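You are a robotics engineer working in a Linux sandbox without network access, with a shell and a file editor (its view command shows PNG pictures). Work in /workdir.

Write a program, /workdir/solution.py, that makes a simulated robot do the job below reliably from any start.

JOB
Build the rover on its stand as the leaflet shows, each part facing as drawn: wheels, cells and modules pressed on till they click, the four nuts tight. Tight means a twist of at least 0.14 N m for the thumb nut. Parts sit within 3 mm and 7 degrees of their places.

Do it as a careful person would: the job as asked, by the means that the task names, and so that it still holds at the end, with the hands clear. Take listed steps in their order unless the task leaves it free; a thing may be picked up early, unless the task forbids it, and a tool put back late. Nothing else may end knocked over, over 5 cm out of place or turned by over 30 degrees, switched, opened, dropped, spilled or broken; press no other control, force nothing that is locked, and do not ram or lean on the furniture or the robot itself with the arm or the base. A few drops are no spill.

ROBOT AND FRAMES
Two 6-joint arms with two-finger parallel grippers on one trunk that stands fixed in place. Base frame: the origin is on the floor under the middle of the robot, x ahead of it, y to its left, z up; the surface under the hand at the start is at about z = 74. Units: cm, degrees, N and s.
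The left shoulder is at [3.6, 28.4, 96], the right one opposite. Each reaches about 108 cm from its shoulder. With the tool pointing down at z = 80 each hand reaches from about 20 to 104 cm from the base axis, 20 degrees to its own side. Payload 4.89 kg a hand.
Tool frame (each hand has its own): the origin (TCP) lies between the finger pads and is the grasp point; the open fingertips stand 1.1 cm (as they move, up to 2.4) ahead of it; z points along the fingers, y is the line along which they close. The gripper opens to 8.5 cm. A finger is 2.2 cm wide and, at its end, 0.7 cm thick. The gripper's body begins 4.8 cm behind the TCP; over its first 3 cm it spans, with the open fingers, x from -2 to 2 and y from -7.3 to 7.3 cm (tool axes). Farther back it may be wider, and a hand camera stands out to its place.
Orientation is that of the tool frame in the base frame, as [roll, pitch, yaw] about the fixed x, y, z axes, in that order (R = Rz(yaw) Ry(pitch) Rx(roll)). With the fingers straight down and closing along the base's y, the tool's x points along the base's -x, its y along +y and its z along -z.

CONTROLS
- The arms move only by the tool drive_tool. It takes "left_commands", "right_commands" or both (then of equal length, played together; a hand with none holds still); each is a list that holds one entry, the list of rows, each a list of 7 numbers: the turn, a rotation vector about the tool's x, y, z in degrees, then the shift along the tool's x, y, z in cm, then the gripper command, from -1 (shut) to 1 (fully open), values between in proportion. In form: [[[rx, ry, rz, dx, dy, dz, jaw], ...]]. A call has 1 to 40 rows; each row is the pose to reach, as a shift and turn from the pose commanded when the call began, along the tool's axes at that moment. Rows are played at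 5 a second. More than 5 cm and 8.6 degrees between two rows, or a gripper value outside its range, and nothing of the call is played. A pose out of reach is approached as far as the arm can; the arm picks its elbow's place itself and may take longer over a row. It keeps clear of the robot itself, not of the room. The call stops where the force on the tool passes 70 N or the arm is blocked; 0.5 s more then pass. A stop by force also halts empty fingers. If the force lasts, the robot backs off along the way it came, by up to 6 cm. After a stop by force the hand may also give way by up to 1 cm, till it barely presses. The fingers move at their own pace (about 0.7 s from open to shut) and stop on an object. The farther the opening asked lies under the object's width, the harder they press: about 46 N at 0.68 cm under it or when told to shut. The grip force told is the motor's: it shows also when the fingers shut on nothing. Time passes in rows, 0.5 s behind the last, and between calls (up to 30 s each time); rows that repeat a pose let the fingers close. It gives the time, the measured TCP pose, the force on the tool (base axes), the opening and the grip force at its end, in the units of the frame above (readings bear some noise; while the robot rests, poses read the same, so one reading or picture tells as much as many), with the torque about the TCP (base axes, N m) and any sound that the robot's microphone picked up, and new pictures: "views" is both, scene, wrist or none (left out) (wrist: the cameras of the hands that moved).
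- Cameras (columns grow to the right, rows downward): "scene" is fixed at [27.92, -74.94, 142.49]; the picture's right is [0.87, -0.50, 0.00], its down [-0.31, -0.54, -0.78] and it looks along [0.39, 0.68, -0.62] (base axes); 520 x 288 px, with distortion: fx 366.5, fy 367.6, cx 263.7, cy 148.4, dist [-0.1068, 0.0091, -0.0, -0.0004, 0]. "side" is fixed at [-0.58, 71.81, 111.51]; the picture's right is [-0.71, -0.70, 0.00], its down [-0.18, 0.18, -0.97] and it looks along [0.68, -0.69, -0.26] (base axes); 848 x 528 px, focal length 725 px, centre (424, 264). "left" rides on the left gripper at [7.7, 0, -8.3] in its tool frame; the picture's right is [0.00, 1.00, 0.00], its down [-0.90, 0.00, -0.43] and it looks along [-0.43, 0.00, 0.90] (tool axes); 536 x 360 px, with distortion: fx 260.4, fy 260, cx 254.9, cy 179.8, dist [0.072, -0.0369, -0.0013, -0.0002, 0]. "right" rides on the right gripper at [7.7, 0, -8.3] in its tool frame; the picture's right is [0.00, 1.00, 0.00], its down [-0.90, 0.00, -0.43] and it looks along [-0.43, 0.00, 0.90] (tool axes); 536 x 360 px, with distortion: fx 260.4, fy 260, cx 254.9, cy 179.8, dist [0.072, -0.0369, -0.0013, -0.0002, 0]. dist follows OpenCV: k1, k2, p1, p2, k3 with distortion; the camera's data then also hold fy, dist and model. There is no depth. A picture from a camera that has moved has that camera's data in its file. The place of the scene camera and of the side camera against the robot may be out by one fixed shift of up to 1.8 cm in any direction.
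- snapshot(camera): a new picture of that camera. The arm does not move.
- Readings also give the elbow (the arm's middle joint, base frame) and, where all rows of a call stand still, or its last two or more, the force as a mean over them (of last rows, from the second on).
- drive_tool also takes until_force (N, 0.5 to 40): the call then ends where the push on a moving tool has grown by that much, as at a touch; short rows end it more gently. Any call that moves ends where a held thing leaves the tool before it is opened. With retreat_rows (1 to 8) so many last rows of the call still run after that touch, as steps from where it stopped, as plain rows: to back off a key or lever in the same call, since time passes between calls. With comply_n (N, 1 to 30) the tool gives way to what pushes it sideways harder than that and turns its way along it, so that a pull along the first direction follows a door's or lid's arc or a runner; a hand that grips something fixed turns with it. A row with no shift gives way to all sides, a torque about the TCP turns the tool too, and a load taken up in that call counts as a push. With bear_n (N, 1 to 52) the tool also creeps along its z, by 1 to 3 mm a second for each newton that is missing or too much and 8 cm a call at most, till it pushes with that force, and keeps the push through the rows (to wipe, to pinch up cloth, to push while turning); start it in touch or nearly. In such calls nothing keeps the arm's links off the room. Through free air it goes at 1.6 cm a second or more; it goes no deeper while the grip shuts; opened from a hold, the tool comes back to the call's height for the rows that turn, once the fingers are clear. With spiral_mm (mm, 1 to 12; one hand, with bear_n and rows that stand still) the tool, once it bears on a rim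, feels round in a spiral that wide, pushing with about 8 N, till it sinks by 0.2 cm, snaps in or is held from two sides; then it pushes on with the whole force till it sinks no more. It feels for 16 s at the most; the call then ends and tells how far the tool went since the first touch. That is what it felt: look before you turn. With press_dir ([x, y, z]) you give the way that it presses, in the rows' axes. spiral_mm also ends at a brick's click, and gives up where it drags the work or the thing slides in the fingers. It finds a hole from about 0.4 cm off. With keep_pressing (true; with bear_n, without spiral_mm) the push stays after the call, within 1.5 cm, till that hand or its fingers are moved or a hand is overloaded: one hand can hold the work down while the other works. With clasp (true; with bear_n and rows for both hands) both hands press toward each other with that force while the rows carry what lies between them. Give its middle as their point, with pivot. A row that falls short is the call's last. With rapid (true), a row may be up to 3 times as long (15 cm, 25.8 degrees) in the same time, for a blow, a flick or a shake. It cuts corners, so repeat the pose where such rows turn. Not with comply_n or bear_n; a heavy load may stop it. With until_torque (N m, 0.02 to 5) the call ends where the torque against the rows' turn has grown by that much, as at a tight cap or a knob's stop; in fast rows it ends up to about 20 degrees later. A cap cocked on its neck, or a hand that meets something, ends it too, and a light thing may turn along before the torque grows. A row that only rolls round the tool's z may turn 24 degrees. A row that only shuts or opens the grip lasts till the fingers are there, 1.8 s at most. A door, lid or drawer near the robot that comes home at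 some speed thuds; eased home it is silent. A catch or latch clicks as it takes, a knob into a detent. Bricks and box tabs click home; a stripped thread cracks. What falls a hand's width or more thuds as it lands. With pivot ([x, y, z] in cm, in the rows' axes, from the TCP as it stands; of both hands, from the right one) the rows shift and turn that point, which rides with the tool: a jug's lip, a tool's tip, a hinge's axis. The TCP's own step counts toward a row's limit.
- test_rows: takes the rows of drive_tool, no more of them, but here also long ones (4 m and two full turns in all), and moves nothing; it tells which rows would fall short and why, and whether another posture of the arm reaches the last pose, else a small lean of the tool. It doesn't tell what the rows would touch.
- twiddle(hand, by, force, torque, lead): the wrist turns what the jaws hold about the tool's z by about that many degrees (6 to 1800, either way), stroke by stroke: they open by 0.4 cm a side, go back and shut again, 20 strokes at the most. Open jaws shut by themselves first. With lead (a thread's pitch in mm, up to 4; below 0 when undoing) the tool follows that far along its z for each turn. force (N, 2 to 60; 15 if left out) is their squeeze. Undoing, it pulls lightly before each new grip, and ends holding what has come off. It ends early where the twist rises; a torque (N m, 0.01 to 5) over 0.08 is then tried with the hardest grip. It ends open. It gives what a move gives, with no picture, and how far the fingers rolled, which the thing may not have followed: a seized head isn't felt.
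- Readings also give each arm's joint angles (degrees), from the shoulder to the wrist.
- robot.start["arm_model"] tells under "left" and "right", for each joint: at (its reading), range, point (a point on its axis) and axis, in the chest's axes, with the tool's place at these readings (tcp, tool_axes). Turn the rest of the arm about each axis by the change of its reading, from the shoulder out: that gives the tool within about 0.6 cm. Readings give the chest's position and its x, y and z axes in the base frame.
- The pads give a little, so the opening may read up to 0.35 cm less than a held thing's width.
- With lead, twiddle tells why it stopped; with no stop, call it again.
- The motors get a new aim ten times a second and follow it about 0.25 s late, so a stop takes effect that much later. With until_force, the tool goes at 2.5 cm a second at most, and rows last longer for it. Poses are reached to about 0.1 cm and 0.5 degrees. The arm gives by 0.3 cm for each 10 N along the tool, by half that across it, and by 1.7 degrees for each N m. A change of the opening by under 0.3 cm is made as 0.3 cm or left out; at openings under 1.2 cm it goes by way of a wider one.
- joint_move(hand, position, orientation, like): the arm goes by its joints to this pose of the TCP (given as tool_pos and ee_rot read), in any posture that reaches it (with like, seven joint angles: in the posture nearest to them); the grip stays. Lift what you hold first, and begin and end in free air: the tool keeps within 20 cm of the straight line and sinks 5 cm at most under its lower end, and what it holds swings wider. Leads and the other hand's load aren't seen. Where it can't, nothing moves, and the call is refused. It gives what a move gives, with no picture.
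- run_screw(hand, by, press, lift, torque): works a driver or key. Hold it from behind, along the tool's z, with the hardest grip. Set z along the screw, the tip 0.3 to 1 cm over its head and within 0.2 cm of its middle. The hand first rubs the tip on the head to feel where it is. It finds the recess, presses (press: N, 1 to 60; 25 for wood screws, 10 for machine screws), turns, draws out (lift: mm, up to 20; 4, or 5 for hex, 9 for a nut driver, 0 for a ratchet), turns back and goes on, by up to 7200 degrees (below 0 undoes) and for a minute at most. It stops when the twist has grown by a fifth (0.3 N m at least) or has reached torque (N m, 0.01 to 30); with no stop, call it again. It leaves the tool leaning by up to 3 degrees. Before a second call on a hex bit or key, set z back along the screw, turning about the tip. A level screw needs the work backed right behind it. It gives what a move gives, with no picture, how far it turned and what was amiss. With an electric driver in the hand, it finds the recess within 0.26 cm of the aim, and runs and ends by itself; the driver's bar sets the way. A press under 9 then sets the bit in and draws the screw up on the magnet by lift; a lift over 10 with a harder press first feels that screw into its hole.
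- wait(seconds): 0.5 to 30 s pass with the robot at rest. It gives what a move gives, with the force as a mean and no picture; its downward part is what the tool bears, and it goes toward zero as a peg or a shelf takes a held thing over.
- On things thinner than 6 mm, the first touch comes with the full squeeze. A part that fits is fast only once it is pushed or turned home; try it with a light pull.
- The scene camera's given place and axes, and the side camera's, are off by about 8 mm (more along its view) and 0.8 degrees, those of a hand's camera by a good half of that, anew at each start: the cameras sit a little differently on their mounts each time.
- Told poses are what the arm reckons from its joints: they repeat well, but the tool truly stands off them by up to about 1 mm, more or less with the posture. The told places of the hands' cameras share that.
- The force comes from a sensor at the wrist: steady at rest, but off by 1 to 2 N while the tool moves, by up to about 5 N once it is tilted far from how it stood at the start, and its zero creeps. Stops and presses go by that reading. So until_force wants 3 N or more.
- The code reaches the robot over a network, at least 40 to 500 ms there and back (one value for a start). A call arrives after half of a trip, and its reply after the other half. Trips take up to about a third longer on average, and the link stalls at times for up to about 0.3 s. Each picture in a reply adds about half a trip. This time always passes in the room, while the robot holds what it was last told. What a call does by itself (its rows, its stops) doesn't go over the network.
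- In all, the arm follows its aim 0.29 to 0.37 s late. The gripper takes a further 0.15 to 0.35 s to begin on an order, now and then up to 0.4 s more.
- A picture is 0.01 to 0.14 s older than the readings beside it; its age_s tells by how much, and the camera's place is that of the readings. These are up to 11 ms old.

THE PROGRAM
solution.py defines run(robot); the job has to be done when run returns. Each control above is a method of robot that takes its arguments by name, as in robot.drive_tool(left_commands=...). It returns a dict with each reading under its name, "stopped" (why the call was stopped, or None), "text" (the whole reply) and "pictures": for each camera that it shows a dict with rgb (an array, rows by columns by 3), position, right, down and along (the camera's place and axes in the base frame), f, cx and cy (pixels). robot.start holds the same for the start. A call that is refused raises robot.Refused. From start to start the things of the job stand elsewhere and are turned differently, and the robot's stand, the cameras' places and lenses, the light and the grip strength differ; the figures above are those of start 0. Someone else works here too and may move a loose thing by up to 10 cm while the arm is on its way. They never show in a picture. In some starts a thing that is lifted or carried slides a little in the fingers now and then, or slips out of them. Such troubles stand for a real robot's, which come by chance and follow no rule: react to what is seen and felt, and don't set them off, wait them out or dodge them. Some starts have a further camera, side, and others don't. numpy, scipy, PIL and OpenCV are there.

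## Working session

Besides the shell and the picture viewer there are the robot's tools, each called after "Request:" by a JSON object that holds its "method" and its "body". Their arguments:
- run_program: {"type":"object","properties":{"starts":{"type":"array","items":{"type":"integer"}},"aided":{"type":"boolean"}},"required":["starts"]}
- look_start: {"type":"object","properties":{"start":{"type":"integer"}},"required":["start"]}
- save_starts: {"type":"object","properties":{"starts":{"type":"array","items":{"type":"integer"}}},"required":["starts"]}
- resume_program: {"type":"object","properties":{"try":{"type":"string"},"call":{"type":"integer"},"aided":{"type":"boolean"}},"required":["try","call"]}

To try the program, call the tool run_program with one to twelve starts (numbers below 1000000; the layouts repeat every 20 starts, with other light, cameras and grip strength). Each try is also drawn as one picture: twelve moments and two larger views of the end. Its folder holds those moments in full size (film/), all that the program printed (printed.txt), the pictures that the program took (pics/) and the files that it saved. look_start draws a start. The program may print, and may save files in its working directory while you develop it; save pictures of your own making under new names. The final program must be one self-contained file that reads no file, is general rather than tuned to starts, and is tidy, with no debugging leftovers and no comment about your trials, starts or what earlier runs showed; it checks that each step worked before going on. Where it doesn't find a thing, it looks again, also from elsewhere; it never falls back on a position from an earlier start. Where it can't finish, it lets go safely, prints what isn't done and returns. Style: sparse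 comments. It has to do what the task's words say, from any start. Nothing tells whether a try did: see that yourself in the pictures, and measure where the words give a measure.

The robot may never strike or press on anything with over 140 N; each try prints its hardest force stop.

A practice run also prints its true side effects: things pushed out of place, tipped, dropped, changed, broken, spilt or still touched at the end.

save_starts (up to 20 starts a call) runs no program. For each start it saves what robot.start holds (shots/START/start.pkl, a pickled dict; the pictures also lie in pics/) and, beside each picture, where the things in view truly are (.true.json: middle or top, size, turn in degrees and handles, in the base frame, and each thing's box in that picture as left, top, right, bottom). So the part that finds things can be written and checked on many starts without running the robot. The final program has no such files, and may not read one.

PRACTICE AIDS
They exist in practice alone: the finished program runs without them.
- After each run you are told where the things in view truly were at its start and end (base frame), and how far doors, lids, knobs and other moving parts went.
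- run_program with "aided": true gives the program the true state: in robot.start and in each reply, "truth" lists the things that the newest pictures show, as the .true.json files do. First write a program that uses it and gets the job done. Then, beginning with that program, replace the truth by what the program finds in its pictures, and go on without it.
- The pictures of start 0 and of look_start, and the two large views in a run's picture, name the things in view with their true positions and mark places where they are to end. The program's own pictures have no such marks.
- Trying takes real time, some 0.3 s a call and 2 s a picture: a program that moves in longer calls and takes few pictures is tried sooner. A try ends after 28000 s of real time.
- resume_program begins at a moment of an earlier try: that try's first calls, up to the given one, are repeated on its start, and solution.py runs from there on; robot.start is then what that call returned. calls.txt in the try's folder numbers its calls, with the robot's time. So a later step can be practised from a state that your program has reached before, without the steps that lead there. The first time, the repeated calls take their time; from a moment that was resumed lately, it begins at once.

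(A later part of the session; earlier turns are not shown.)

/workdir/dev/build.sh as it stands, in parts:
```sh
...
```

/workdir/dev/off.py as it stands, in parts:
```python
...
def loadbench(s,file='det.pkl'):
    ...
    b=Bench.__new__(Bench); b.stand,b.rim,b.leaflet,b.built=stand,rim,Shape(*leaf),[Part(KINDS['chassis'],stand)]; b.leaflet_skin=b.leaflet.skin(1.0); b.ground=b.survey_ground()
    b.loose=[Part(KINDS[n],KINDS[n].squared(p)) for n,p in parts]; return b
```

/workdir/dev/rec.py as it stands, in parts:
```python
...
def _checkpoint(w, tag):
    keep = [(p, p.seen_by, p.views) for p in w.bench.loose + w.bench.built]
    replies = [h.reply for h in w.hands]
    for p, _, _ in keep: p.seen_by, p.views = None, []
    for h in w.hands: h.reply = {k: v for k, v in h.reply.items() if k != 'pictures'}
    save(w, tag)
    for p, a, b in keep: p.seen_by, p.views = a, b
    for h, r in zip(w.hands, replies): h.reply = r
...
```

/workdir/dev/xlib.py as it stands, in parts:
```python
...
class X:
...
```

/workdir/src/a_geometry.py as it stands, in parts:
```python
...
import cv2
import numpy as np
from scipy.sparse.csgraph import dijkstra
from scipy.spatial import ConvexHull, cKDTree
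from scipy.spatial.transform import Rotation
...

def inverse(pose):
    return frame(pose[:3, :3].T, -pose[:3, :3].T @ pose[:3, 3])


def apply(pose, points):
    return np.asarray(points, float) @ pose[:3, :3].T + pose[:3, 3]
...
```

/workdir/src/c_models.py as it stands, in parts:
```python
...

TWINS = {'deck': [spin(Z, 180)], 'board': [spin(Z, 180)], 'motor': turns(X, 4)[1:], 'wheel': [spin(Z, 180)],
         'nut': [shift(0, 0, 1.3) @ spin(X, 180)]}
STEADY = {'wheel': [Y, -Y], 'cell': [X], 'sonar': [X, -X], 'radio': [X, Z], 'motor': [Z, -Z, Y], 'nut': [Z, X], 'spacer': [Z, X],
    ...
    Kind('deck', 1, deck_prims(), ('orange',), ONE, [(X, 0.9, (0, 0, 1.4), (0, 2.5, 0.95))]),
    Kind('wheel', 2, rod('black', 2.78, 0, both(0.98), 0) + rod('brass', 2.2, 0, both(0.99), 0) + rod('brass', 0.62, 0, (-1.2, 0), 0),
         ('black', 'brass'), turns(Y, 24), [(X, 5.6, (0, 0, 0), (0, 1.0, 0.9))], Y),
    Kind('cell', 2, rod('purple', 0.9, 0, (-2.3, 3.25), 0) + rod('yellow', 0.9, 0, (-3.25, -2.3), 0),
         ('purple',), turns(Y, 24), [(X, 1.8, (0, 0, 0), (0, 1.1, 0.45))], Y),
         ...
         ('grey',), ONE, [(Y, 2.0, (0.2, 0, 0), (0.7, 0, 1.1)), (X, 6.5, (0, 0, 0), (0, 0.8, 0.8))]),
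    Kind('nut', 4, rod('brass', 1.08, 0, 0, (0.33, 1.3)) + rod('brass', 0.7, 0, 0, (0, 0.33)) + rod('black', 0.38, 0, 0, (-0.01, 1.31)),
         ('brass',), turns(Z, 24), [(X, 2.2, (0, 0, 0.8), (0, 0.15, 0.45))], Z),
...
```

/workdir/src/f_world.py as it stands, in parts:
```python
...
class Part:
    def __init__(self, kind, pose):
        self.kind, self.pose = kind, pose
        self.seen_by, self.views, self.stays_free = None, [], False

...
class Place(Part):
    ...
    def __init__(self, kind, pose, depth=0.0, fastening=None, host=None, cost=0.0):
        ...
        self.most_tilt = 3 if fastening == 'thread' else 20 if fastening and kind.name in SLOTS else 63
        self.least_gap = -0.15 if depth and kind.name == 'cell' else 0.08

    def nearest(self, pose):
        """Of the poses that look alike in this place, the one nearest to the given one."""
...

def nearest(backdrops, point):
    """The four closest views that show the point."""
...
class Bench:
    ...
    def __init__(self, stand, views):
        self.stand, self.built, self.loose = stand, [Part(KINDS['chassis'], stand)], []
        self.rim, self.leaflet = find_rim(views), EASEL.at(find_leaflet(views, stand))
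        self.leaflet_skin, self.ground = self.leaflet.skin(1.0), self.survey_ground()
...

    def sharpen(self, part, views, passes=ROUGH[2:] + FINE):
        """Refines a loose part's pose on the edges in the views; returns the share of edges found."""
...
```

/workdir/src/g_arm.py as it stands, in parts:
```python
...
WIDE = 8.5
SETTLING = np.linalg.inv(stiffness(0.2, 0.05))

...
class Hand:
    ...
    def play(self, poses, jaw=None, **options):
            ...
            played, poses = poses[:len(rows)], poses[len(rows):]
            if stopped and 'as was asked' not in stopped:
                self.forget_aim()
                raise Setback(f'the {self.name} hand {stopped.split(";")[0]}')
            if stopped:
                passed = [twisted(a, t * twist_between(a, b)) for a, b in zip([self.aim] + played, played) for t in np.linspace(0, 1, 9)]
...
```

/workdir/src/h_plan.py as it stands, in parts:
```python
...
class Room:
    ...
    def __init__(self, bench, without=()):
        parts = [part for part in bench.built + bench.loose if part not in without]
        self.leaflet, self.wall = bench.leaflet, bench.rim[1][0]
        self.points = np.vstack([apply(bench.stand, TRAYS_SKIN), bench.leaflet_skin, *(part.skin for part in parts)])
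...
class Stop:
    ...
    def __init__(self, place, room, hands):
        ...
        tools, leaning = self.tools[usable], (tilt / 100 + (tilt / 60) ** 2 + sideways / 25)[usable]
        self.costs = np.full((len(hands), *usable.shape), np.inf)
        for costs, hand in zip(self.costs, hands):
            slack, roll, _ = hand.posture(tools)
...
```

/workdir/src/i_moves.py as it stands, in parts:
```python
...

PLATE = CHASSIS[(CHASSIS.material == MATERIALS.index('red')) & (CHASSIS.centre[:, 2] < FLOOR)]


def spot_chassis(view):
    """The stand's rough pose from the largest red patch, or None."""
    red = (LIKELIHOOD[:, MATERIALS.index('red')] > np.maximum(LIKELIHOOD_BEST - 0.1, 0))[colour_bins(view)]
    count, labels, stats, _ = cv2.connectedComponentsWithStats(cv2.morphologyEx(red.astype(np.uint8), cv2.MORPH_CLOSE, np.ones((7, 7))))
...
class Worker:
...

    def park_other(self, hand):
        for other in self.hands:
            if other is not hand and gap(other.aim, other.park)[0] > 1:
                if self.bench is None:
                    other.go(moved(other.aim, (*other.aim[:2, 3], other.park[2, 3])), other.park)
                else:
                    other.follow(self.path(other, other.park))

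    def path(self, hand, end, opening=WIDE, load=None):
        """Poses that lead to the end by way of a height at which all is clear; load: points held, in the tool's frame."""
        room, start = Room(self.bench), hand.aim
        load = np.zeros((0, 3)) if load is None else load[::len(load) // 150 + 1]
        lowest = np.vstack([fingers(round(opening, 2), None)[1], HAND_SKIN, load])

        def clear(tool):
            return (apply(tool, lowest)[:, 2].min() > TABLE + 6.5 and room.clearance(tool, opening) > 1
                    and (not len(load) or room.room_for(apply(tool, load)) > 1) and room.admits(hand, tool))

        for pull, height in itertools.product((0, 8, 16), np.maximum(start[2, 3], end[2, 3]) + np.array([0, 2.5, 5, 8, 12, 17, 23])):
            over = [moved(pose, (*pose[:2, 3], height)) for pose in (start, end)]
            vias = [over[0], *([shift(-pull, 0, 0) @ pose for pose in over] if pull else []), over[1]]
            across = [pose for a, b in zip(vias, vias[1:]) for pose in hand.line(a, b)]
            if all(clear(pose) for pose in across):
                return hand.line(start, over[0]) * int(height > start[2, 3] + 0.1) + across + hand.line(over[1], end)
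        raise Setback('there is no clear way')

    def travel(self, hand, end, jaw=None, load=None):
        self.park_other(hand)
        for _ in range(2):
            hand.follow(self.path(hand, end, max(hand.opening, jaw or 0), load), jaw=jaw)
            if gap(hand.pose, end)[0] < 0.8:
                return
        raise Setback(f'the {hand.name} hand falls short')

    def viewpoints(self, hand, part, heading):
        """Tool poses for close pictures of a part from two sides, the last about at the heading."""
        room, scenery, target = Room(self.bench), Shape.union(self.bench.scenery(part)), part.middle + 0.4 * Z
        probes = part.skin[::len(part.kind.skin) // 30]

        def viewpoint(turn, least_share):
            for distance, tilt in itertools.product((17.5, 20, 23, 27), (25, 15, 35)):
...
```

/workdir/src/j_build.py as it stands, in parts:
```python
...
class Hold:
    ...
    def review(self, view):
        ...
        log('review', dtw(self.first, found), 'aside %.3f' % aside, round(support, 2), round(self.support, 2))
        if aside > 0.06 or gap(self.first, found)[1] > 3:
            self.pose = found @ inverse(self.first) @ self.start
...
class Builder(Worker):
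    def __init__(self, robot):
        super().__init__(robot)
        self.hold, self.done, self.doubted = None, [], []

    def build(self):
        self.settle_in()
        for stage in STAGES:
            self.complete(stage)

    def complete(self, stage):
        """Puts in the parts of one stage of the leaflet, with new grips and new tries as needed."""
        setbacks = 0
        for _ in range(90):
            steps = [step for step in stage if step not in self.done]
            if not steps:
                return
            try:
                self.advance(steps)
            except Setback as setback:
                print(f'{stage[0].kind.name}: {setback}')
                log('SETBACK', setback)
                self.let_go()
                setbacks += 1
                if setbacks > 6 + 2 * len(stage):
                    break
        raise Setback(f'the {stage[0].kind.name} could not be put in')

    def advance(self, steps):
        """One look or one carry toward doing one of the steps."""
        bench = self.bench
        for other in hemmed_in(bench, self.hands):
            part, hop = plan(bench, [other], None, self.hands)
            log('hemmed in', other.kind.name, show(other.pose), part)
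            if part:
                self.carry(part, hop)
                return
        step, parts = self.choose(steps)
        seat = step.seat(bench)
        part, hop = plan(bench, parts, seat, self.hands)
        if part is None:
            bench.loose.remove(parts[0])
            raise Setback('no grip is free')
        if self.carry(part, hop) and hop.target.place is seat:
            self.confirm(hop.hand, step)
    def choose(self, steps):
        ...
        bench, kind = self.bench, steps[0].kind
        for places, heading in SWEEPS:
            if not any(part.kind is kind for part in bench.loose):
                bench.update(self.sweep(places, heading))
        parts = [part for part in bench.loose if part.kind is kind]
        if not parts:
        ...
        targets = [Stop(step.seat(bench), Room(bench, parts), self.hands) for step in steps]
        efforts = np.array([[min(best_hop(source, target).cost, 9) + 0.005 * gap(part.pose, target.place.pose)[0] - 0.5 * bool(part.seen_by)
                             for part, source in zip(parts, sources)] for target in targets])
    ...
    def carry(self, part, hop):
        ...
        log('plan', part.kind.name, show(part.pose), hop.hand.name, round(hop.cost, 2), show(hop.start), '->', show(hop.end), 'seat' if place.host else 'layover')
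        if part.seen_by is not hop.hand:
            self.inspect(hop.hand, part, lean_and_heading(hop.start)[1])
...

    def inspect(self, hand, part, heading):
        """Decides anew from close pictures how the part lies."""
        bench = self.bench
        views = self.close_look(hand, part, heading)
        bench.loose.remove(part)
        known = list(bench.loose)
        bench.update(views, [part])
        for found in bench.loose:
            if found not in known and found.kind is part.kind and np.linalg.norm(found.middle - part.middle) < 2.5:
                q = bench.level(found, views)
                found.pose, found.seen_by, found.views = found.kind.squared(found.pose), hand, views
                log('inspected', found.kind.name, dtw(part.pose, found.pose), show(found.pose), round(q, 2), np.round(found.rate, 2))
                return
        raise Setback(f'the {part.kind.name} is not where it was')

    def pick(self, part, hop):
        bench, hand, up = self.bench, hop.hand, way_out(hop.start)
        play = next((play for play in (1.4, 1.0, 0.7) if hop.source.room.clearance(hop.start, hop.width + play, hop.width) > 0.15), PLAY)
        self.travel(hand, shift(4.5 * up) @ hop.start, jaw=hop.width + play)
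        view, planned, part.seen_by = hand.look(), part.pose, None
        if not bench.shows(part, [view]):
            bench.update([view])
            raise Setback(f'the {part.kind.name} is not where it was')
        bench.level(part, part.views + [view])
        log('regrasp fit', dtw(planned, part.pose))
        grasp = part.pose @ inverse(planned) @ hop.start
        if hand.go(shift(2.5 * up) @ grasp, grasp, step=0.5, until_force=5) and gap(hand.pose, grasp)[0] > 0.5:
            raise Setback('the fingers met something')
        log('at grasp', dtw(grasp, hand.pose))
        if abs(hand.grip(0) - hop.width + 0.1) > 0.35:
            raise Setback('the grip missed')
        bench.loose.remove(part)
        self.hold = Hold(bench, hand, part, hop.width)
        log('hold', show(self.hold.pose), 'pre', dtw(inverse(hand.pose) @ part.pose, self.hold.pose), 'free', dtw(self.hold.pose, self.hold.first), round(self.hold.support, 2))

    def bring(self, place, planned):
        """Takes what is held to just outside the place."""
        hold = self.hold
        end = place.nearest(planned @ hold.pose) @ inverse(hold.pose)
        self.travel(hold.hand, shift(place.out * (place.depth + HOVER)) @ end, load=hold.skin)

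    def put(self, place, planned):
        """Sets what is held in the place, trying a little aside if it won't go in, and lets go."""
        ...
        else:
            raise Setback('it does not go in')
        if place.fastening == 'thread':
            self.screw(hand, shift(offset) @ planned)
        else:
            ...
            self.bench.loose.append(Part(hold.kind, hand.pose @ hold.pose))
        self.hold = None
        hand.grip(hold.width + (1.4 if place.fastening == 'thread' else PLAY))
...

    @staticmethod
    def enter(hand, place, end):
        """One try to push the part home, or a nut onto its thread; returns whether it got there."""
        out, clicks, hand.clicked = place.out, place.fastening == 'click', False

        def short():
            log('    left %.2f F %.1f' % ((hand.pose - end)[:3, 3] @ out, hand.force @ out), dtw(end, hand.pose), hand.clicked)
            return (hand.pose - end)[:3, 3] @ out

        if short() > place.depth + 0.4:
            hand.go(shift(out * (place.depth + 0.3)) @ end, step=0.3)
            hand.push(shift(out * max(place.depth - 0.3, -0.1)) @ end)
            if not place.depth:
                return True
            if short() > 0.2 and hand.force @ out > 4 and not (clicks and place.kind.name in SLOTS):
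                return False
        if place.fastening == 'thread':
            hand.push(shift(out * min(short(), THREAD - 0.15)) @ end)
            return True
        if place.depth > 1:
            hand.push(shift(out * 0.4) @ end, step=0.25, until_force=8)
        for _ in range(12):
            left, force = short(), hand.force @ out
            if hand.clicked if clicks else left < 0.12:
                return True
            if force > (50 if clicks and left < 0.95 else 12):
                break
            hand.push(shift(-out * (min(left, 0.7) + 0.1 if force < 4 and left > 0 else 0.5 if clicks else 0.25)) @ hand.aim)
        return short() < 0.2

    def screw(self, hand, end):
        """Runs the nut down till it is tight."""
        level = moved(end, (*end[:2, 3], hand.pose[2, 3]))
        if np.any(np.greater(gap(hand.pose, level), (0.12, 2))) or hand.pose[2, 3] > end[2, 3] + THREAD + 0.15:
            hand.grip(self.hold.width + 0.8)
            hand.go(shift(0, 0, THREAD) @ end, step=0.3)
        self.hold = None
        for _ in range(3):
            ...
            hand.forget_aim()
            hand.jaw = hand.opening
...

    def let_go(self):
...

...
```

View /workdir/pics/m.png

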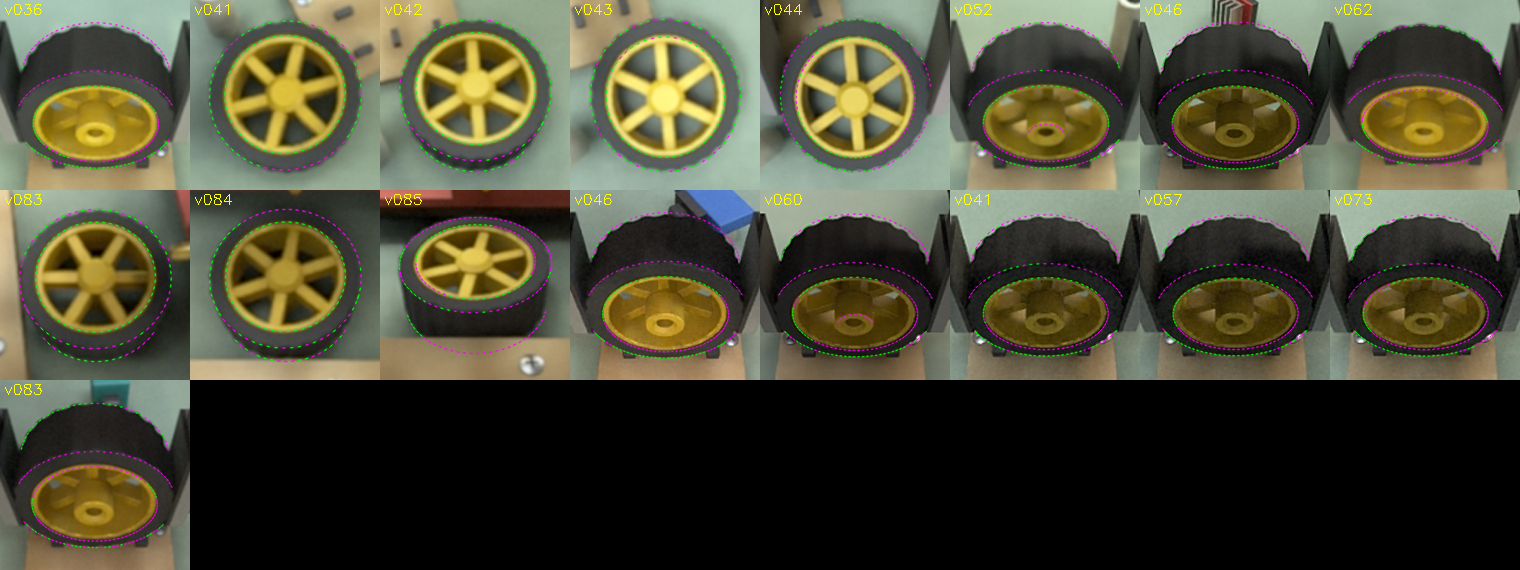

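```bash
cd /workdir; cp -r src /tmp/src_018; python3 - <<'E'
import re
def sub(f,a,b,n=1):
    s=open('src/'+f).read(); assert s.count(a)>=1,(f,a); assert n==0 or s.count(a)==n,(f,a,s.count(a)); open('src/'+f,'w').write(s.replace(a,b))
# geometry
sub('a_geometry.py','''def inverse(pose):
    return frame(pose[:3, :3].T, -pose[:3, :3].T @ pose[:3, 3])


''','')
sub('a_geometry.py','import numpy as np\n','import numpy as np\nfrom numpy.linalg import inv as inverse\n')
for f in ('d_vision.py','g_arm.py'): sub(f,'np.linalg.inv(','inverse(',0)
# models
sub('c_models.py',"rod('black', 2.78, 0, both(0.98), 0) + rod('brass', 2.2, 0, both(0.99), 0) + rod('brass', 0.62, 0, (-1.2, 0), 0),",
 "rod('black', 2.77, 0, both(0.95), 0) + rod('brass', 2.17, 0, both(0.96), 0) + rod('brass', 0.6, 0, (-1.13, 0), 0),")
sub('c_models.py',"rod('purple', 0.9, 0, (-2.3, 3.25), 0) + rod('yellow', 0.9, 0, (-3.25, -2.3), 0),",
 "rod('purple', 0.88, 0, (-2.21, 3.21), 0) + rod('yellow', 0.88, 0, (-3.13, -2.21), 0),")
sub('c_models.py',"rod('brass', 1.08, 0, 0, (0.33, 1.3)) + rod('brass', 0.7, 0, 0, (0, 0.33)) + rod('black', 0.38, 0, 0, (-0.01, 1.31)),",
 "rod('brass', 1.055, 0, 0, (0.37, 1.27)) + rod('brass', 0.7, 0, 0, (0, 0.37)) + rod('black', 0.36, 0, 0, (-0.01, 1.28)),")
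sub('c_models.py',"'nut': [shift(0, 0, 1.3) @ spin(X, 180)]}","'nut': [shift(0, 0, 1.27) @ spin(X, 180)]}")
sub('c_models.py',"'motor': turns(X, 4)[1:], 'wheel': [spin(Z, 180)],\n         'nut'","'motor': turns(X, 4)[1:], 'nut'")
# world
sub('f_world.py',"self.seen_by, self.views, self.stays_free = None, [], False","self.views, self.stays_free = {}, False")
sub('f_world.py',"""        self.least_gap = -0.15 if depth and kind.name == 'cell' else 0.08
""","""        self.least_gap = -0.15 if depth and kind.name == 'cell' else 0.08
        self.catch = {'wheel': 0.5, 'cell': 0.9}.get(kind.name, depth + 0.25) if fastening == 'click' else -np.inf
""")
sub('f_world.py',"""self.stand, self.built, self.loose = stand, [Part(KINDS['chassis'], stand)], []
""","""self.stand, self.built, self.loose, self.failed = stand, [Part(KINDS['chassis'], stand)], [], []
""")
sub('f_world.py',"""    def sharpen(self""","""    def missing(self):
        return sum(self.wanted(kind) for kind in KINDS.values())

    def sharpen(self""")
sub('f_world.py',"""def nearest(backdrops, point):""","""def spokes_show(wheel, view):
    \"\"\"Whether the wheel's face that is turned to the camera is the one with the spokes.\"\"\"
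    side, around = np.sign((view.pose - wheel)[:3, 3] @ wheel[:3, 1]), np.pi * spaced(72, 1)
    ring = apply(wheel, np.c_[1.45 * np.cos(around), np.full(72, 0.92 * side), 1.45 * np.sin(around)])
    yellow = cv2.remap(view.image, view.project(ring).astype(np.float32)[None], None, cv2.INTER_LINEAR)[0] @ (1, 0, -1)
    log('spokes', side, abs(np.mean(yellow * np.exp(6j * around))) / yellow.std())
    return abs(np.mean(yellow * np.exp(6j * around))) > 0.32 * yellow.std()


def nearest(backdrops, point):""")
# arm
sub('g_arm.py',"""            if stopped and 'as was asked' not in stopped:
                self.forget_aim()
                raise Setback(f'the {self.name} hand {stopped.split(";")[0]}')
""","""            if 'as was asked' not in stopped if stopped else 'out of reach' in self.reply['text']:
                self.forget_aim()
                raise Setback(f'the {self.name} hand {(stopped or "falls short").split(";")[0]}')
""")
# plan
sub('h_plan.py',"self.leaflet, self.wall = bench.leaflet, bench.rim[1][0]","self.leaflet, self.wall, self.failed = bench.leaflet, bench.rim[1][0], bench.failed")
sub('h_plan.py',"""        self.costs = np.full((len(hands), *usable.shape), np.inf)
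""","""        for failed in room.failed:
            leaning += np.maximum(0, 1.5 - np.linalg.norm((tools - failed) * (2, 2, 2, 0.3), axis=(1, 2)))
        self.costs = np.full((len(hands), *usable.shape), np.inf)
""")
E
python3 - <<'E'
s=open('/workdir/src/i_moves.py').read()
i=s.index('    def park_other(self, hand):')
s=s[:i]+'''    def park_other(self, hand):
        for other in self.hands:
            if other is not hand and gap(other.aim, other.park)[0] > 1:
                if self.bench is None:
                    other.go(moved(other.aim, (*other.aim[:2, 3], other.park[2, 3])), other.park)
                else:
                    self.move(other, other.park)

    def path(self, hand, end, opening=WIDE, load=None):
        """Poses that lead to the end by way of a height at which all is clear; load: points held, in the tool's frame."""
        room, start = Room(self.bench), hand.aim
        load = np.zeros((0, 3)) if load is None else load[::len(load) // 150 + 1]
        lowest = np.vstack([fingers(round(opening, 2), None)[1], HAND_SKIN, load])

        def clear(tool):
            return (apply(tool, lowest)[:, 2].min() > TABLE + 6.5 * margin and room.clearance(tool, opening) > margin
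                    and (not len(load) or room.room_for(apply(tool, load)) > margin) and room.admits(hand, tool))

        def over(pose):
            lifted = (shift(0, 0, rise) @ pose for rise in np.arange(0, 14, 1.5))
            return next((pose for pose in lifted if clear(pose)), None)

        for margin in (1, 0.4):
            first, last = over(start), over(end)
            for pull, rise in itertools.product((0, 8, 16), (0, 2.5, 5, 8, 12, 17, 23)) if first is not None and last is not None else ():
                height = min(first[2, 3], last[2, 3]) + rise
                vias = [first, *(shift(-pull, 0, max(0, height - pose[2, 3])) @ pose for pose in (first, last)), last]
                across = [pose for a, b in zip(vias, vias[1:]) if not np.allclose(a, b) for pose in hand.line(a, b)]
                if all(clear(pose) for pose in across):
                    return hand.line(start, first) + across + hand.line(last, end)
        raise Setback('there is no clear way')

    def move(self, hand, end, jaw=None, load=None):
        for _ in range(2):
            hand.follow(self.path(hand, end, max(hand.opening, jaw or 0), load), jaw=jaw)
            if gap(hand.pose, end)[0] < 0.8:
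                return
        raise Setback(f'the {hand.name} hand falls short')

    def travel(self, hand, end, jaw=None, load=None):
        self.park_other(hand)
        self.move(hand, end, jaw, load)

    def viewpoint(self, hand, part, heading, tilts, least_share):
        """A tool pose for a close picture that shows at least that share of the part, or None."""
        room, scenery = Room(self.bench), Shape.union(self.bench.scenery(part))
        probes = part.skin[::len(part.kind.skin) // 30]
        for distance, tilt in itertools.product((17.5, 20, 23, 27), tilts):
            pose = camera_aimed(part.middle + 0.4 * Z, distance + max(0, part.kind.radius - 5), heading, tilt)
            eye = apply(pose, CAMERA[:3, 3])
            if room.admits(hand, pose) and pose[2, 3] > TABLE + 8.2 and room.clearance(pose, WIDE) > 1.2:
                depth = np.minimum(part.shape.cast(eye, unit(probes - eye))[0], np.linalg.norm(probes - eye, axis=1))
                if np.mean(scenery.cast(eye, unit(probes - eye))[0] > depth) >= least_share:
                    return pose
        return None

    def close_look(self, hand, part, heading):
        """Close pictures of a part from two sides, the last about at the heading."""
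        chosen, views = [], []
        for least_share, turn in itertools.product((0.75, 0.4, 0), TURNS):
            if len(chosen) < 2 and all(abs(wrap(turn - other)) > (65 if least_share else 30) for other, _ in chosen):
                pose = self.viewpoint(hand, part, heading + turn, (25, 15, 35), least_share)
                if pose is not None:
                    chosen.append((turn, pose))
        if not chosen:
            raise Setback(f'the {part.kind.name} is out of sight')
        for _, pose in sorted(chosen, key=lambda option: -abs(option[0])):
            self.travel(hand, pose, jaw=WIDE)
            views.append(hand.look())
        return views

    def find_hub(self, hand, wheel):
        """Looks at a face of the wheel aslant, and turns its pose round if the hub is on the other side."""
        axis, heading = wheel.pose[:3, 1], lean_and_heading(hand.aim)[1]
        for least_share, turn, tilt in itertools.product((0.75, 0.4), TURNS, (50, 40)):
            facing = unit(camera_aimed(0 * Z, 1, heading + turn, tilt)[:3, :3] @ CAMERA[:3, 2]) @ axis
            pose = self.viewpoint(hand, wheel, heading + turn, (tilt,), least_share) if 0.68 < abs(facing) < 0.87 else None
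            if pose is not None:
                self.travel(hand, pose)
                if spokes_show(wheel.pose, hand.look()) != (facing < 0):
                    wheel.pose = wheel.pose @ spin(Z, 180)
                return
'''
s=s.replace('''

def spot_chassis''','''TURNS = (0, 80, -80, 40, -40, 120, -120, 160, -160)


def spot_chassis''',1).replace("< FLOOR)]\n\nTURNS","< FLOOR)]\nTURNS").replace("< FLOOR)]\nTURNS","< FLOOR)]\nTURNS")
open('/workdir/src/i_moves.py','w').write(s)
E
sed -n 1,12p src/i_moves.py
```

```text
# ---------------------------------------------------------------- looking and moving about

PLATE = CHASSIS[(CHASSIS.material == MATERIALS.index('red')) & (CHASSIS.centre[:, 2] < FLOOR)]
TURNS = (0, 80, -80, 40, -40, 120, -120, 160, -160)


def spot_chassis(view):
    """The stand's rough pose from the largest red patch, or None."""
    red = (LIKELIHOOD[:, MATERIALS.index('red')] > np.maximum(LIKELIHOOD_BEST - 0.1, 0))[colour_bins(view)]
    count, labels, stats, _ = cv2.connectedComponentsWithStats(cv2.morphologyEx(red.astype(np.uint8), cv2.MORPH_CLOSE, np.ones((7, 7))))
```

```bash
cd /workdir; python3 - <<'E'
def sub(a,b,f='j_build.py'):
    s=open('src/'+f).read(); assert s.count(a)==1,(f,a,s.count(a)); open('src/'+f,'w').write(s.replace(a,b))
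def between(a,b,new,f='j_build.py'):
    s=open('src/'+f).read(); i=s.index(a); j=s.index(b,i); open('src/'+f,'w').write(s[:i]+new+s[j:])
sub("if aside > 0.06 or gap(self.first, found)[1] > 3:","if aside > (0.15 if self.kind.name == 'wheel' else 0.08) or gap(self.first, found)[1] > 3:")
between("    def build(self):","    def advance(self",'''    def build(self):
        self.settle_in()
        for stage in STAGES:
            self.complete(stage)

    def complete(self, stage):
        """Puts in the parts of one stage of the leaflet, with new grips and new tries as needed."""
        setbacks = 0
        for _ in range(90):
            steps = [step for step in stage if step not in self.done]
            if not steps:
                return
            try:
                self.advance(steps)
            except Setback as setback:
                print(f'{stage[0].kind.name}: {setback}')
                log('SETBACK', setback)
                self.let_go()
                setbacks += 1
                if setbacks > 8 + 2 * len(stage):
                    break
        raise Setback(f'the {stage[0].kind.name} could not be put in')

    def look_for_missing(self):
        """Looks where a part was lost, then all over the table, till all are accounted for."""
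        bench, lost, self.lost = self.bench, self.lost, None
        if lost and bench.missing():
            bench.update(self.look_round(*lost))
        for places, heading in SWEEPS:
            if bench.missing():
                bench.update(self.sweep(places, heading))
        self.given_up = bench.missing()
        log('LOOKED; missing', [k.name for k in KINDS.values() if bench.wanted(k)])

''')
sub("self.hold, self.done, self.doubted = None, [], []","self.hold, self.done, self.doubted = None, [], []\n        self.lost, self.given_up = None, 0")
sub('''        bench = self.bench
        for other in hemmed_in''','''        bench = self.bench
        if bench.missing() > self.given_up or not any(part.kind is steps[0].kind for part in bench.loose):
            self.look_for_missing()
        self.given_up = bench.missing()
        for other in hemmed_in''')
sub("""        self.given_up = bench.missing()
        log('LOOKED""","""        log('LOOKED""")
sub('''            bench.loose.remove(parts[0])
            raise''','''            bench.loose.remove(parts[0])
            self.lost = parts[0].middle
            raise''')
sub("bench.update(self.look_round(*lost))","bench.update(self.look_round(lost))")
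sub("if lost and bench.missing():","if lost is not None and bench.missing():")
sub('''        for places, heading in SWEEPS:
            if not any(part.kind is kind for part in bench.loose):
                bench.update(self.sweep(places, heading))
''','')
sub("bool(part.seen_by)","bool(part.views)")
sub("if part.seen_by is not hop.hand:","if hop.hand not in part.views:")
between("    def inspect(self","    def bring(self",'''    def inspect(self, hand, part, heading):
        """Decides anew from close pictures how the part lies."""
        bench = self.bench
        views = self.close_look(hand, part, heading)
        bench.loose.remove(part)
        known = list(bench.loose)
        bench.update(views, [part])
        for found in bench.loose:
            distance = np.linalg.norm(found.middle - part.middle)
            if found not in known and found.kind is part.kind and distance < 2.5:
                if found.kind.name == 'wheel':
                    self.find_hub(hand, found)
                bench.level(found, views)
                found.pose, found.views = found.kind.squared(found.pose), {**(part.views if distance < 0.5 else {}), hand: views}
                log('inspected', found.kind.name, dtw(part.pose, found.pose), show(found.pose), np.round(found.rate, 2))
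                return
        self.lost = part.middle
        raise Setback(f'the {part.kind.name} is not where it was')

    def pick(self, part, hop):
        bench, hand, up = self.bench, hop.hand, way_out(hop.start)
        play = next((play for play in (1.4, 1.0, 0.7) if hop.source.room.clearance(hop.start, hop.width + play, hop.width) > 0.15), PLAY)
        views, planned = part.views[hand], part.pose
        for other in bench.loose:
            other.views = {}
        bench.failed.append(hop.start)
        self.travel(hand, shift(4.5 * up) @ hop.start, jaw=hop.width + play)
        view = hand.look()
        if not bench.shows(part, [view]):
            bench.failed.pop()
            bench.update([view])
            self.lost = part.middle
            raise Setback(f'the {part.kind.name} is not where it was')
        bench.level(part, views + [view])
        log('regrasp fit', dtw(planned, part.pose))
        grasp = part.pose @ inverse(planned) @ hop.start
        if hand.go(shift(2.5 * up) @ grasp, grasp, step=0.5, until_force=5) and gap(hand.pose, grasp)[0] > 0.5:
            raise Setback('the fingers met something')
        log('at grasp', dtw(grasp, hand.pose))
        if abs(hand.grip(0) - hop.width + 0.1) > 0.35:
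            raise Setback('the grip missed')
        bench.failed.pop()
        bench.loose.remove(part)
        self.hold = Hold(bench, hand, part, hop.width)
        log('hold', show(self.hold.pose), 'pre', dtw(inverse(hand.pose) @ part.pose, self.hold.pose), 'free', dtw(self.hold.pose, self.hold.first), round(self.hold.support, 2))

''')
sub('''        else:
            raise Setback('it does not go in')
''','''        else:
            self.bench.failed.append(planned)
            raise Setback('it does not go in')
''')
between("    @staticmethod\n    def enter","    def let_go(self",'''    @staticmethod
    def enter(hand, place, end):
        """One try to push the part home, or a nut onto its thread; returns whether it got there."""
        out, clicks, hand.clicked = place.out, place.fastening == 'click', False

        def short():
            log('    left %.2f F %.1f' % ((hand.pose - end)[:3, 3] @ out, hand.force @ out), dtw(end, hand.pose), hand.clicked)
            return (hand.pose - end)[:3, 3] @ out

        if short() > place.depth + 0.4:
            hand.go(shift(out * (place.depth + 0.3)) @ end, step=0.3)
            hand.push(shift(out * max(place.depth - 0.3, -0.1)) @ end)
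            if not place.depth:
                return True
            if not clicks and short() > 0.2 and hand.force @ out > 4:
                return False
        if place.fastening == 'thread':
            hand.push(shift(out * min(short(), THREAD - 0.15)) @ end)
            return True
        if place.depth > 1 and hand.force @ out < 4:
            hand.push(shift(out * 0.4) @ end, step=0.25, until_force=8)
        for _ in range(16):
            left, force = short(), hand.force @ out
            if hand.clicked if clicks else left < 0.12:
                return True
            if force > (50 if left < place.catch else 11):
                break
            hand.push(shift(-out * (0.5 if left < place.catch else np.clip(left + 0.05, 0.2, 0.45) if force < 4 else 0.25)) @ hand.aim)
        return not clicks and short() < 0.2

    def screw(self, hand, end):
        """Runs the nut down till it is tight."""
        level, width = moved(end, (*end[:2, 3], hand.pose[2, 3])), self.hold.width
        if np.any(np.greater(gap(hand.pose, level), (0.12, 2))) or hand.pose[2, 3] > end[2, 3] + THREAD + 0.15:
            hand.grip(width + 0.8)
            hand.go(shift(0, 0, THREAD) @ end, step=0.3)
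        self.hold, self.lost = None, end[:3, 3]
        for _ in range(5):
            stopped = hand.call('twiddle', hand=hand.name, by=1500, force=20, torque=TWIST, lead=1.0) or ''
            hand.forget_aim()
            hand.jaw = max(hand.opening, width + 0.8)
            log('twiddle', dtw(end, hand.pose))
            if 'torque asked' in stopped:
                return
            if 'nothing' in stopped:
                break
        raise Setback('it does not get tight')

    def confirm(self, hand, step):
        """Checks in close pictures that the part sits in its place."""
        bench, seat = self.bench, step.seat(self.bench)
        part = Part(seat.kind, seat.pose)
        bench.built.append(part)
        try:
            views = self.close_look(hand, part, lean_and_heading(hand.aim)[1])
        finally:
            bench.built.remove(part)
        bench.realign(bench.built[0], views, [part.shape])
        seat = step.seat(bench)
        part.pose, support = fit(part.kind.shape, seat.pose, views, bench.scenery(), stiffness(5, 0.3), ROUGH[1:] + FINE, sizing=0.01)
        log('CHECK', seat.kind.name, dtw(seat.pose, part.pose), np.round(seat.misfit(part.pose), 2), round(support, 2), bench.shows(part, views))
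        if support < 0.2 or not bench.shows(part, views):
            bench.update(views)
            self.lost = seat.middle
            raise Setback('it is not in its place')
        if np.any(np.greater(seat.misfit(part.pose), (0.45, 10) if seat.fastening or step in self.doubted else (0.25, 6))):
            self.doubted.append(step)
            part.stays_free = True
            bench.loose.append(part)
            raise Setback('it does not sit right')
        part.pose = seat.pose
        if any(later.host is part.kind for later in ORDER):
            part.pose = fit(part.kind.shape, seat.pose, views, bench.scenery(), stiffness((0.1, 0.1, 1), (0.1, 0.1, 0.03)), sizing=0.005)[0]
        bench.built.append(part)
        bench.ground = bench.survey_ground()
        self.done.append(step)

''')
sub('''        hold = self.hold
        if hold and hold.hand.opening > hold.width / 2:
''','''        hold = self.hold
        if hold:
            self.lost = hold.hand.pose[:3, 3]
        if hold and hold.hand.opening > hold.width / 2:
''')
sub("hand.follow(self.path(hand, hand.park))","self.move(hand, hand.park)\n                self.move(hand, moved(DOWN, (50, 26 * hand.side, 108)))")
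sub('''    def park_other(self, hand):''','''    def look_round(self, point):
        """Pictures of the table round a point, from several sides."""
        room, views = Room(self.bench), []
        target = np.r_[point[:2], TABLE + 2]
        for hand in sorted(self.hands, key=lambda hand: -hand.side * point[1]):
            for heading in (0, 75, -75, 140, -140) if len(views) < 2 else ():
                poses = (camera_aimed(target, distance, heading, tilt) for distance in (26, 32) for tilt in (30, 15))
                pose = next((pose for pose in poses if room.admits(hand, pose) and room.clearance(pose, WIDE) > 1.5), None)
                if pose is not None and len(views) < 4:
                    self.travel(hand, pose, jaw=WIDE)
                    views.append(hand.look())
        return views

    def park_other(self, hand):''','i_moves.py')
sub("keep = [(p, p.seen_by, p.views) for","keep = [(p, 0, p.views) for","../dev/rec.py")
sub("for p, _, _ in keep: p.seen_by, p.views = None, []","for p, _, _ in keep: p.views = {}","../dev/rec.py")
sub("for p, a, b in keep: p.seen_by, p.views = a, b","for p, a, b in keep: p.views = b","../dev/rec.py")
E
grep -n "seen_by" src/*.py; grep -h "twiddle" runs/018_start0/log.txt | cut -c1-520 | head -8
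```

```text
[376 978s]    r twiddle  {'hand': 'right', 'by': 1500, 'force': 20, 'torque': 0.2, 'lead': 1.0} t899 [61.75  4.15 83.76] F [-1.  -0.2  0.2] T [ 0.01 -0.12  0.01] w 3.24 g 0.0 | fingers rolled: 1050.0 | strokes: 7
[376 978s] twiddle d[-0.014 -0.005  0.253] r[  -0.61    0.71 -149.95]
[377 1124s]    r twiddle  {'hand': 'right', 'by': 1500, 'force': 20, 'torque': 0.2, 'lead': 1.0} t960 [61.68  4.09 83.58] F [-0.9 -0.1 -0.1] T [ 0.01 -0.12  0.01] w 3.24 g 0.0 | fingers rolled: 900.0 | strokes: 6
[377 1124s] twiddle d[-0.084 -0.065  0.073] r[   0.25    0.03 -149.95]
[378 1208s]    r twiddle  {'hand': 'right', 'by': 1500, 'force': 20, 'torque': 0.2, 'lead': 1.0} t995 [61.71  4.04 83.59] F [-0.7 -0.2  0.2] T [ 0.01 -0.09  0.  ] w 3.24 g 0.0 | fingers rolled: 201.0 | strokes: 4 | stopped: the twist at the wrist rose to the torque asked for
[378 1208s] twiddle d[-0.054 -0.115  0.083] r[ -0.16  -0.12 -14.95]
[405 1352s]    l twiddle  {'hand': 'left', 'by': 1500, 'force': 20, 'torque': 0.2, 'lead': 1.0} t1120 [61.83 12.03 83.92] F [ 0.4 -1.4 -0.1] T [0.2  0.08 0.04] w 3.28 g 0.1 | fingers rolled: 1050.0 | strokes: 7
[405 1352s] twiddle d[0.028 0.06  0.376] r[  -0.34   -0.29 -149.69]
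```

```bash
cd /workdir; python3 - <<'E'
def sub(a,b,f='j_build.py'):
    s=open('src/'+f).read(); assert s.count(a)==1,(f,a,s.count(a)); open('src/'+f,'w').write(s.replace(a,b))
sub("self.hold, self.lost = None, end[:3, 3]","self.hold = None")
sub("        raise Setback('it does not get tight')","        self.lost = end[:3, 3]\n        raise Setback('it does not get tight')")
E
cat dev/t11.py; cat > dev/t17.py <<'E'
from off import *
# smoke test of path / viewpoints / look_round without robot
for s in map(int,sys.argv[1:]):
    w=Worker(FakeRobot(s)); w.bench=b=loadbench(s,'gt.pkl'); b.failed=[]
    n=0; t=time.time(); bad=0
    for h in w.hands:
        h.aim=h.park
        for p in b.loose:
            pose=w.viewpoint(h,p,0,(25,15,35),0.4)
            if pose is None: continue
            try: r=w.path(h,pose); n+=len(r); h.aim=pose
            except Setback as e: bad+=1; print(s,h.name,p.kind.name,e,show(h.aim),show(pose))
        try: w.path(h,h.park)
        except Setback as e: print(s,h.name,'park',e)
    print(s,n,bad,round(time.time()-t,1))
E
cd dev; OMP_NUM_THREADS=1 python3 t17.py 0 1 2 3 4 5 6 7
```

```text
from off import *
t=time.time(); print({k.name:len(grasps(k)[0]) for k in KINDS.values() if k.grips},time.time()-t)
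if len(sys.argv)<2:
  for k in KINDS.values(): print(k.name,[(r[2,:3].round(2).tolist(),round(float(m),2)) for r,m in zip(*resting(k)[1:])])
def sim(b,H):
    line=[]
    for step in ORDER:
        seat=step.seat(b)
        k=seat.kind; txt=[]; t=time.time()
        for n in range(7):
            parts=sorted((p for p in b.loose if p.kind is k),key=lambda p:route_guess(b,p,seat,H))
            p,h=plan(b,parts,seat,H)
            if p is None: txt.append('NONE'); b.loose.remove(parts[0]); break
            pl=h.target.place
            txt.append('%s%s%.1f(%d/%d)%s'%('' if p.kind is k else '['+p.kind.name+']',h.hand.name[0],h.cost,angle(h.start[:3,2],-Z),angle(h.end[:3,2],-Z),'' if pl is seat else 'slot' if pl.depth else 'tab'))
            if pl is seat: b.loose.remove(p); break
            p.pose=pl.pose
        b.built.append(Part(k,seat.pose)); t=time.time()-t
        if len(txt)>1 or k.name in SLOTS or t>2 or 'NONE' in txt or h.cost>1.5: line.append(k.name+' '+'>'.join(txt)+(' %ds'%t if t>2 else ''))
    return ', '.join(line)
def route_guess(b,p,seat,H):
    room=Room(b,[p]); return best_hop(Stop(Place(p.kind,p.pose),room,H),Stop(seat,room,H)).cost
if __name__=='__main__':
  for s in map(int,sys.argv[1:]):
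    b=loadbench(s,'gt.pkl'); R=FakeRobot(s); H=[Hand(R,n) for n in HANDS]; t=time.time()
    print(s,sim(b,H),round(time.time()-t,1),flush=True)
0 315 0 0.5
1 350 0 0.6
2 372 0 0.6
3 357 0 0.6Traceback (most recent call last):
  File "/workdir/dev/t17.py", line 4, in <module>
    w=Worker(FakeRobot(s)); w.bench=b=loadbench(s,'gt.pkl'); b.failed=[]
                                      ~~~~~~~~~^^^^^^^^^^^^
  File "/workdir/dev/off.py", line 40, in loadbench
    stand,rim,leaf,parts=pickle.load(open('/workdir/dev/'+file,'rb'))[s]
                         ~~~~~~~~~~~~~~~~~~~~~~~~~~~~~~~~~~~~~~~~~~~~^^^
KeyError: 4
```

```bash
cd /workdir; sed -i "s/b.loose=\[Part(KINDS\[n\]/b.failed=[]; b.loose=[Part(KINDS[n]/" dev/off.py; dev/build.sh dev/rec.py; python3 -m pyflakes solution.py 2>&1 | head
```

```text
python3.13: No module named pyflakes
```

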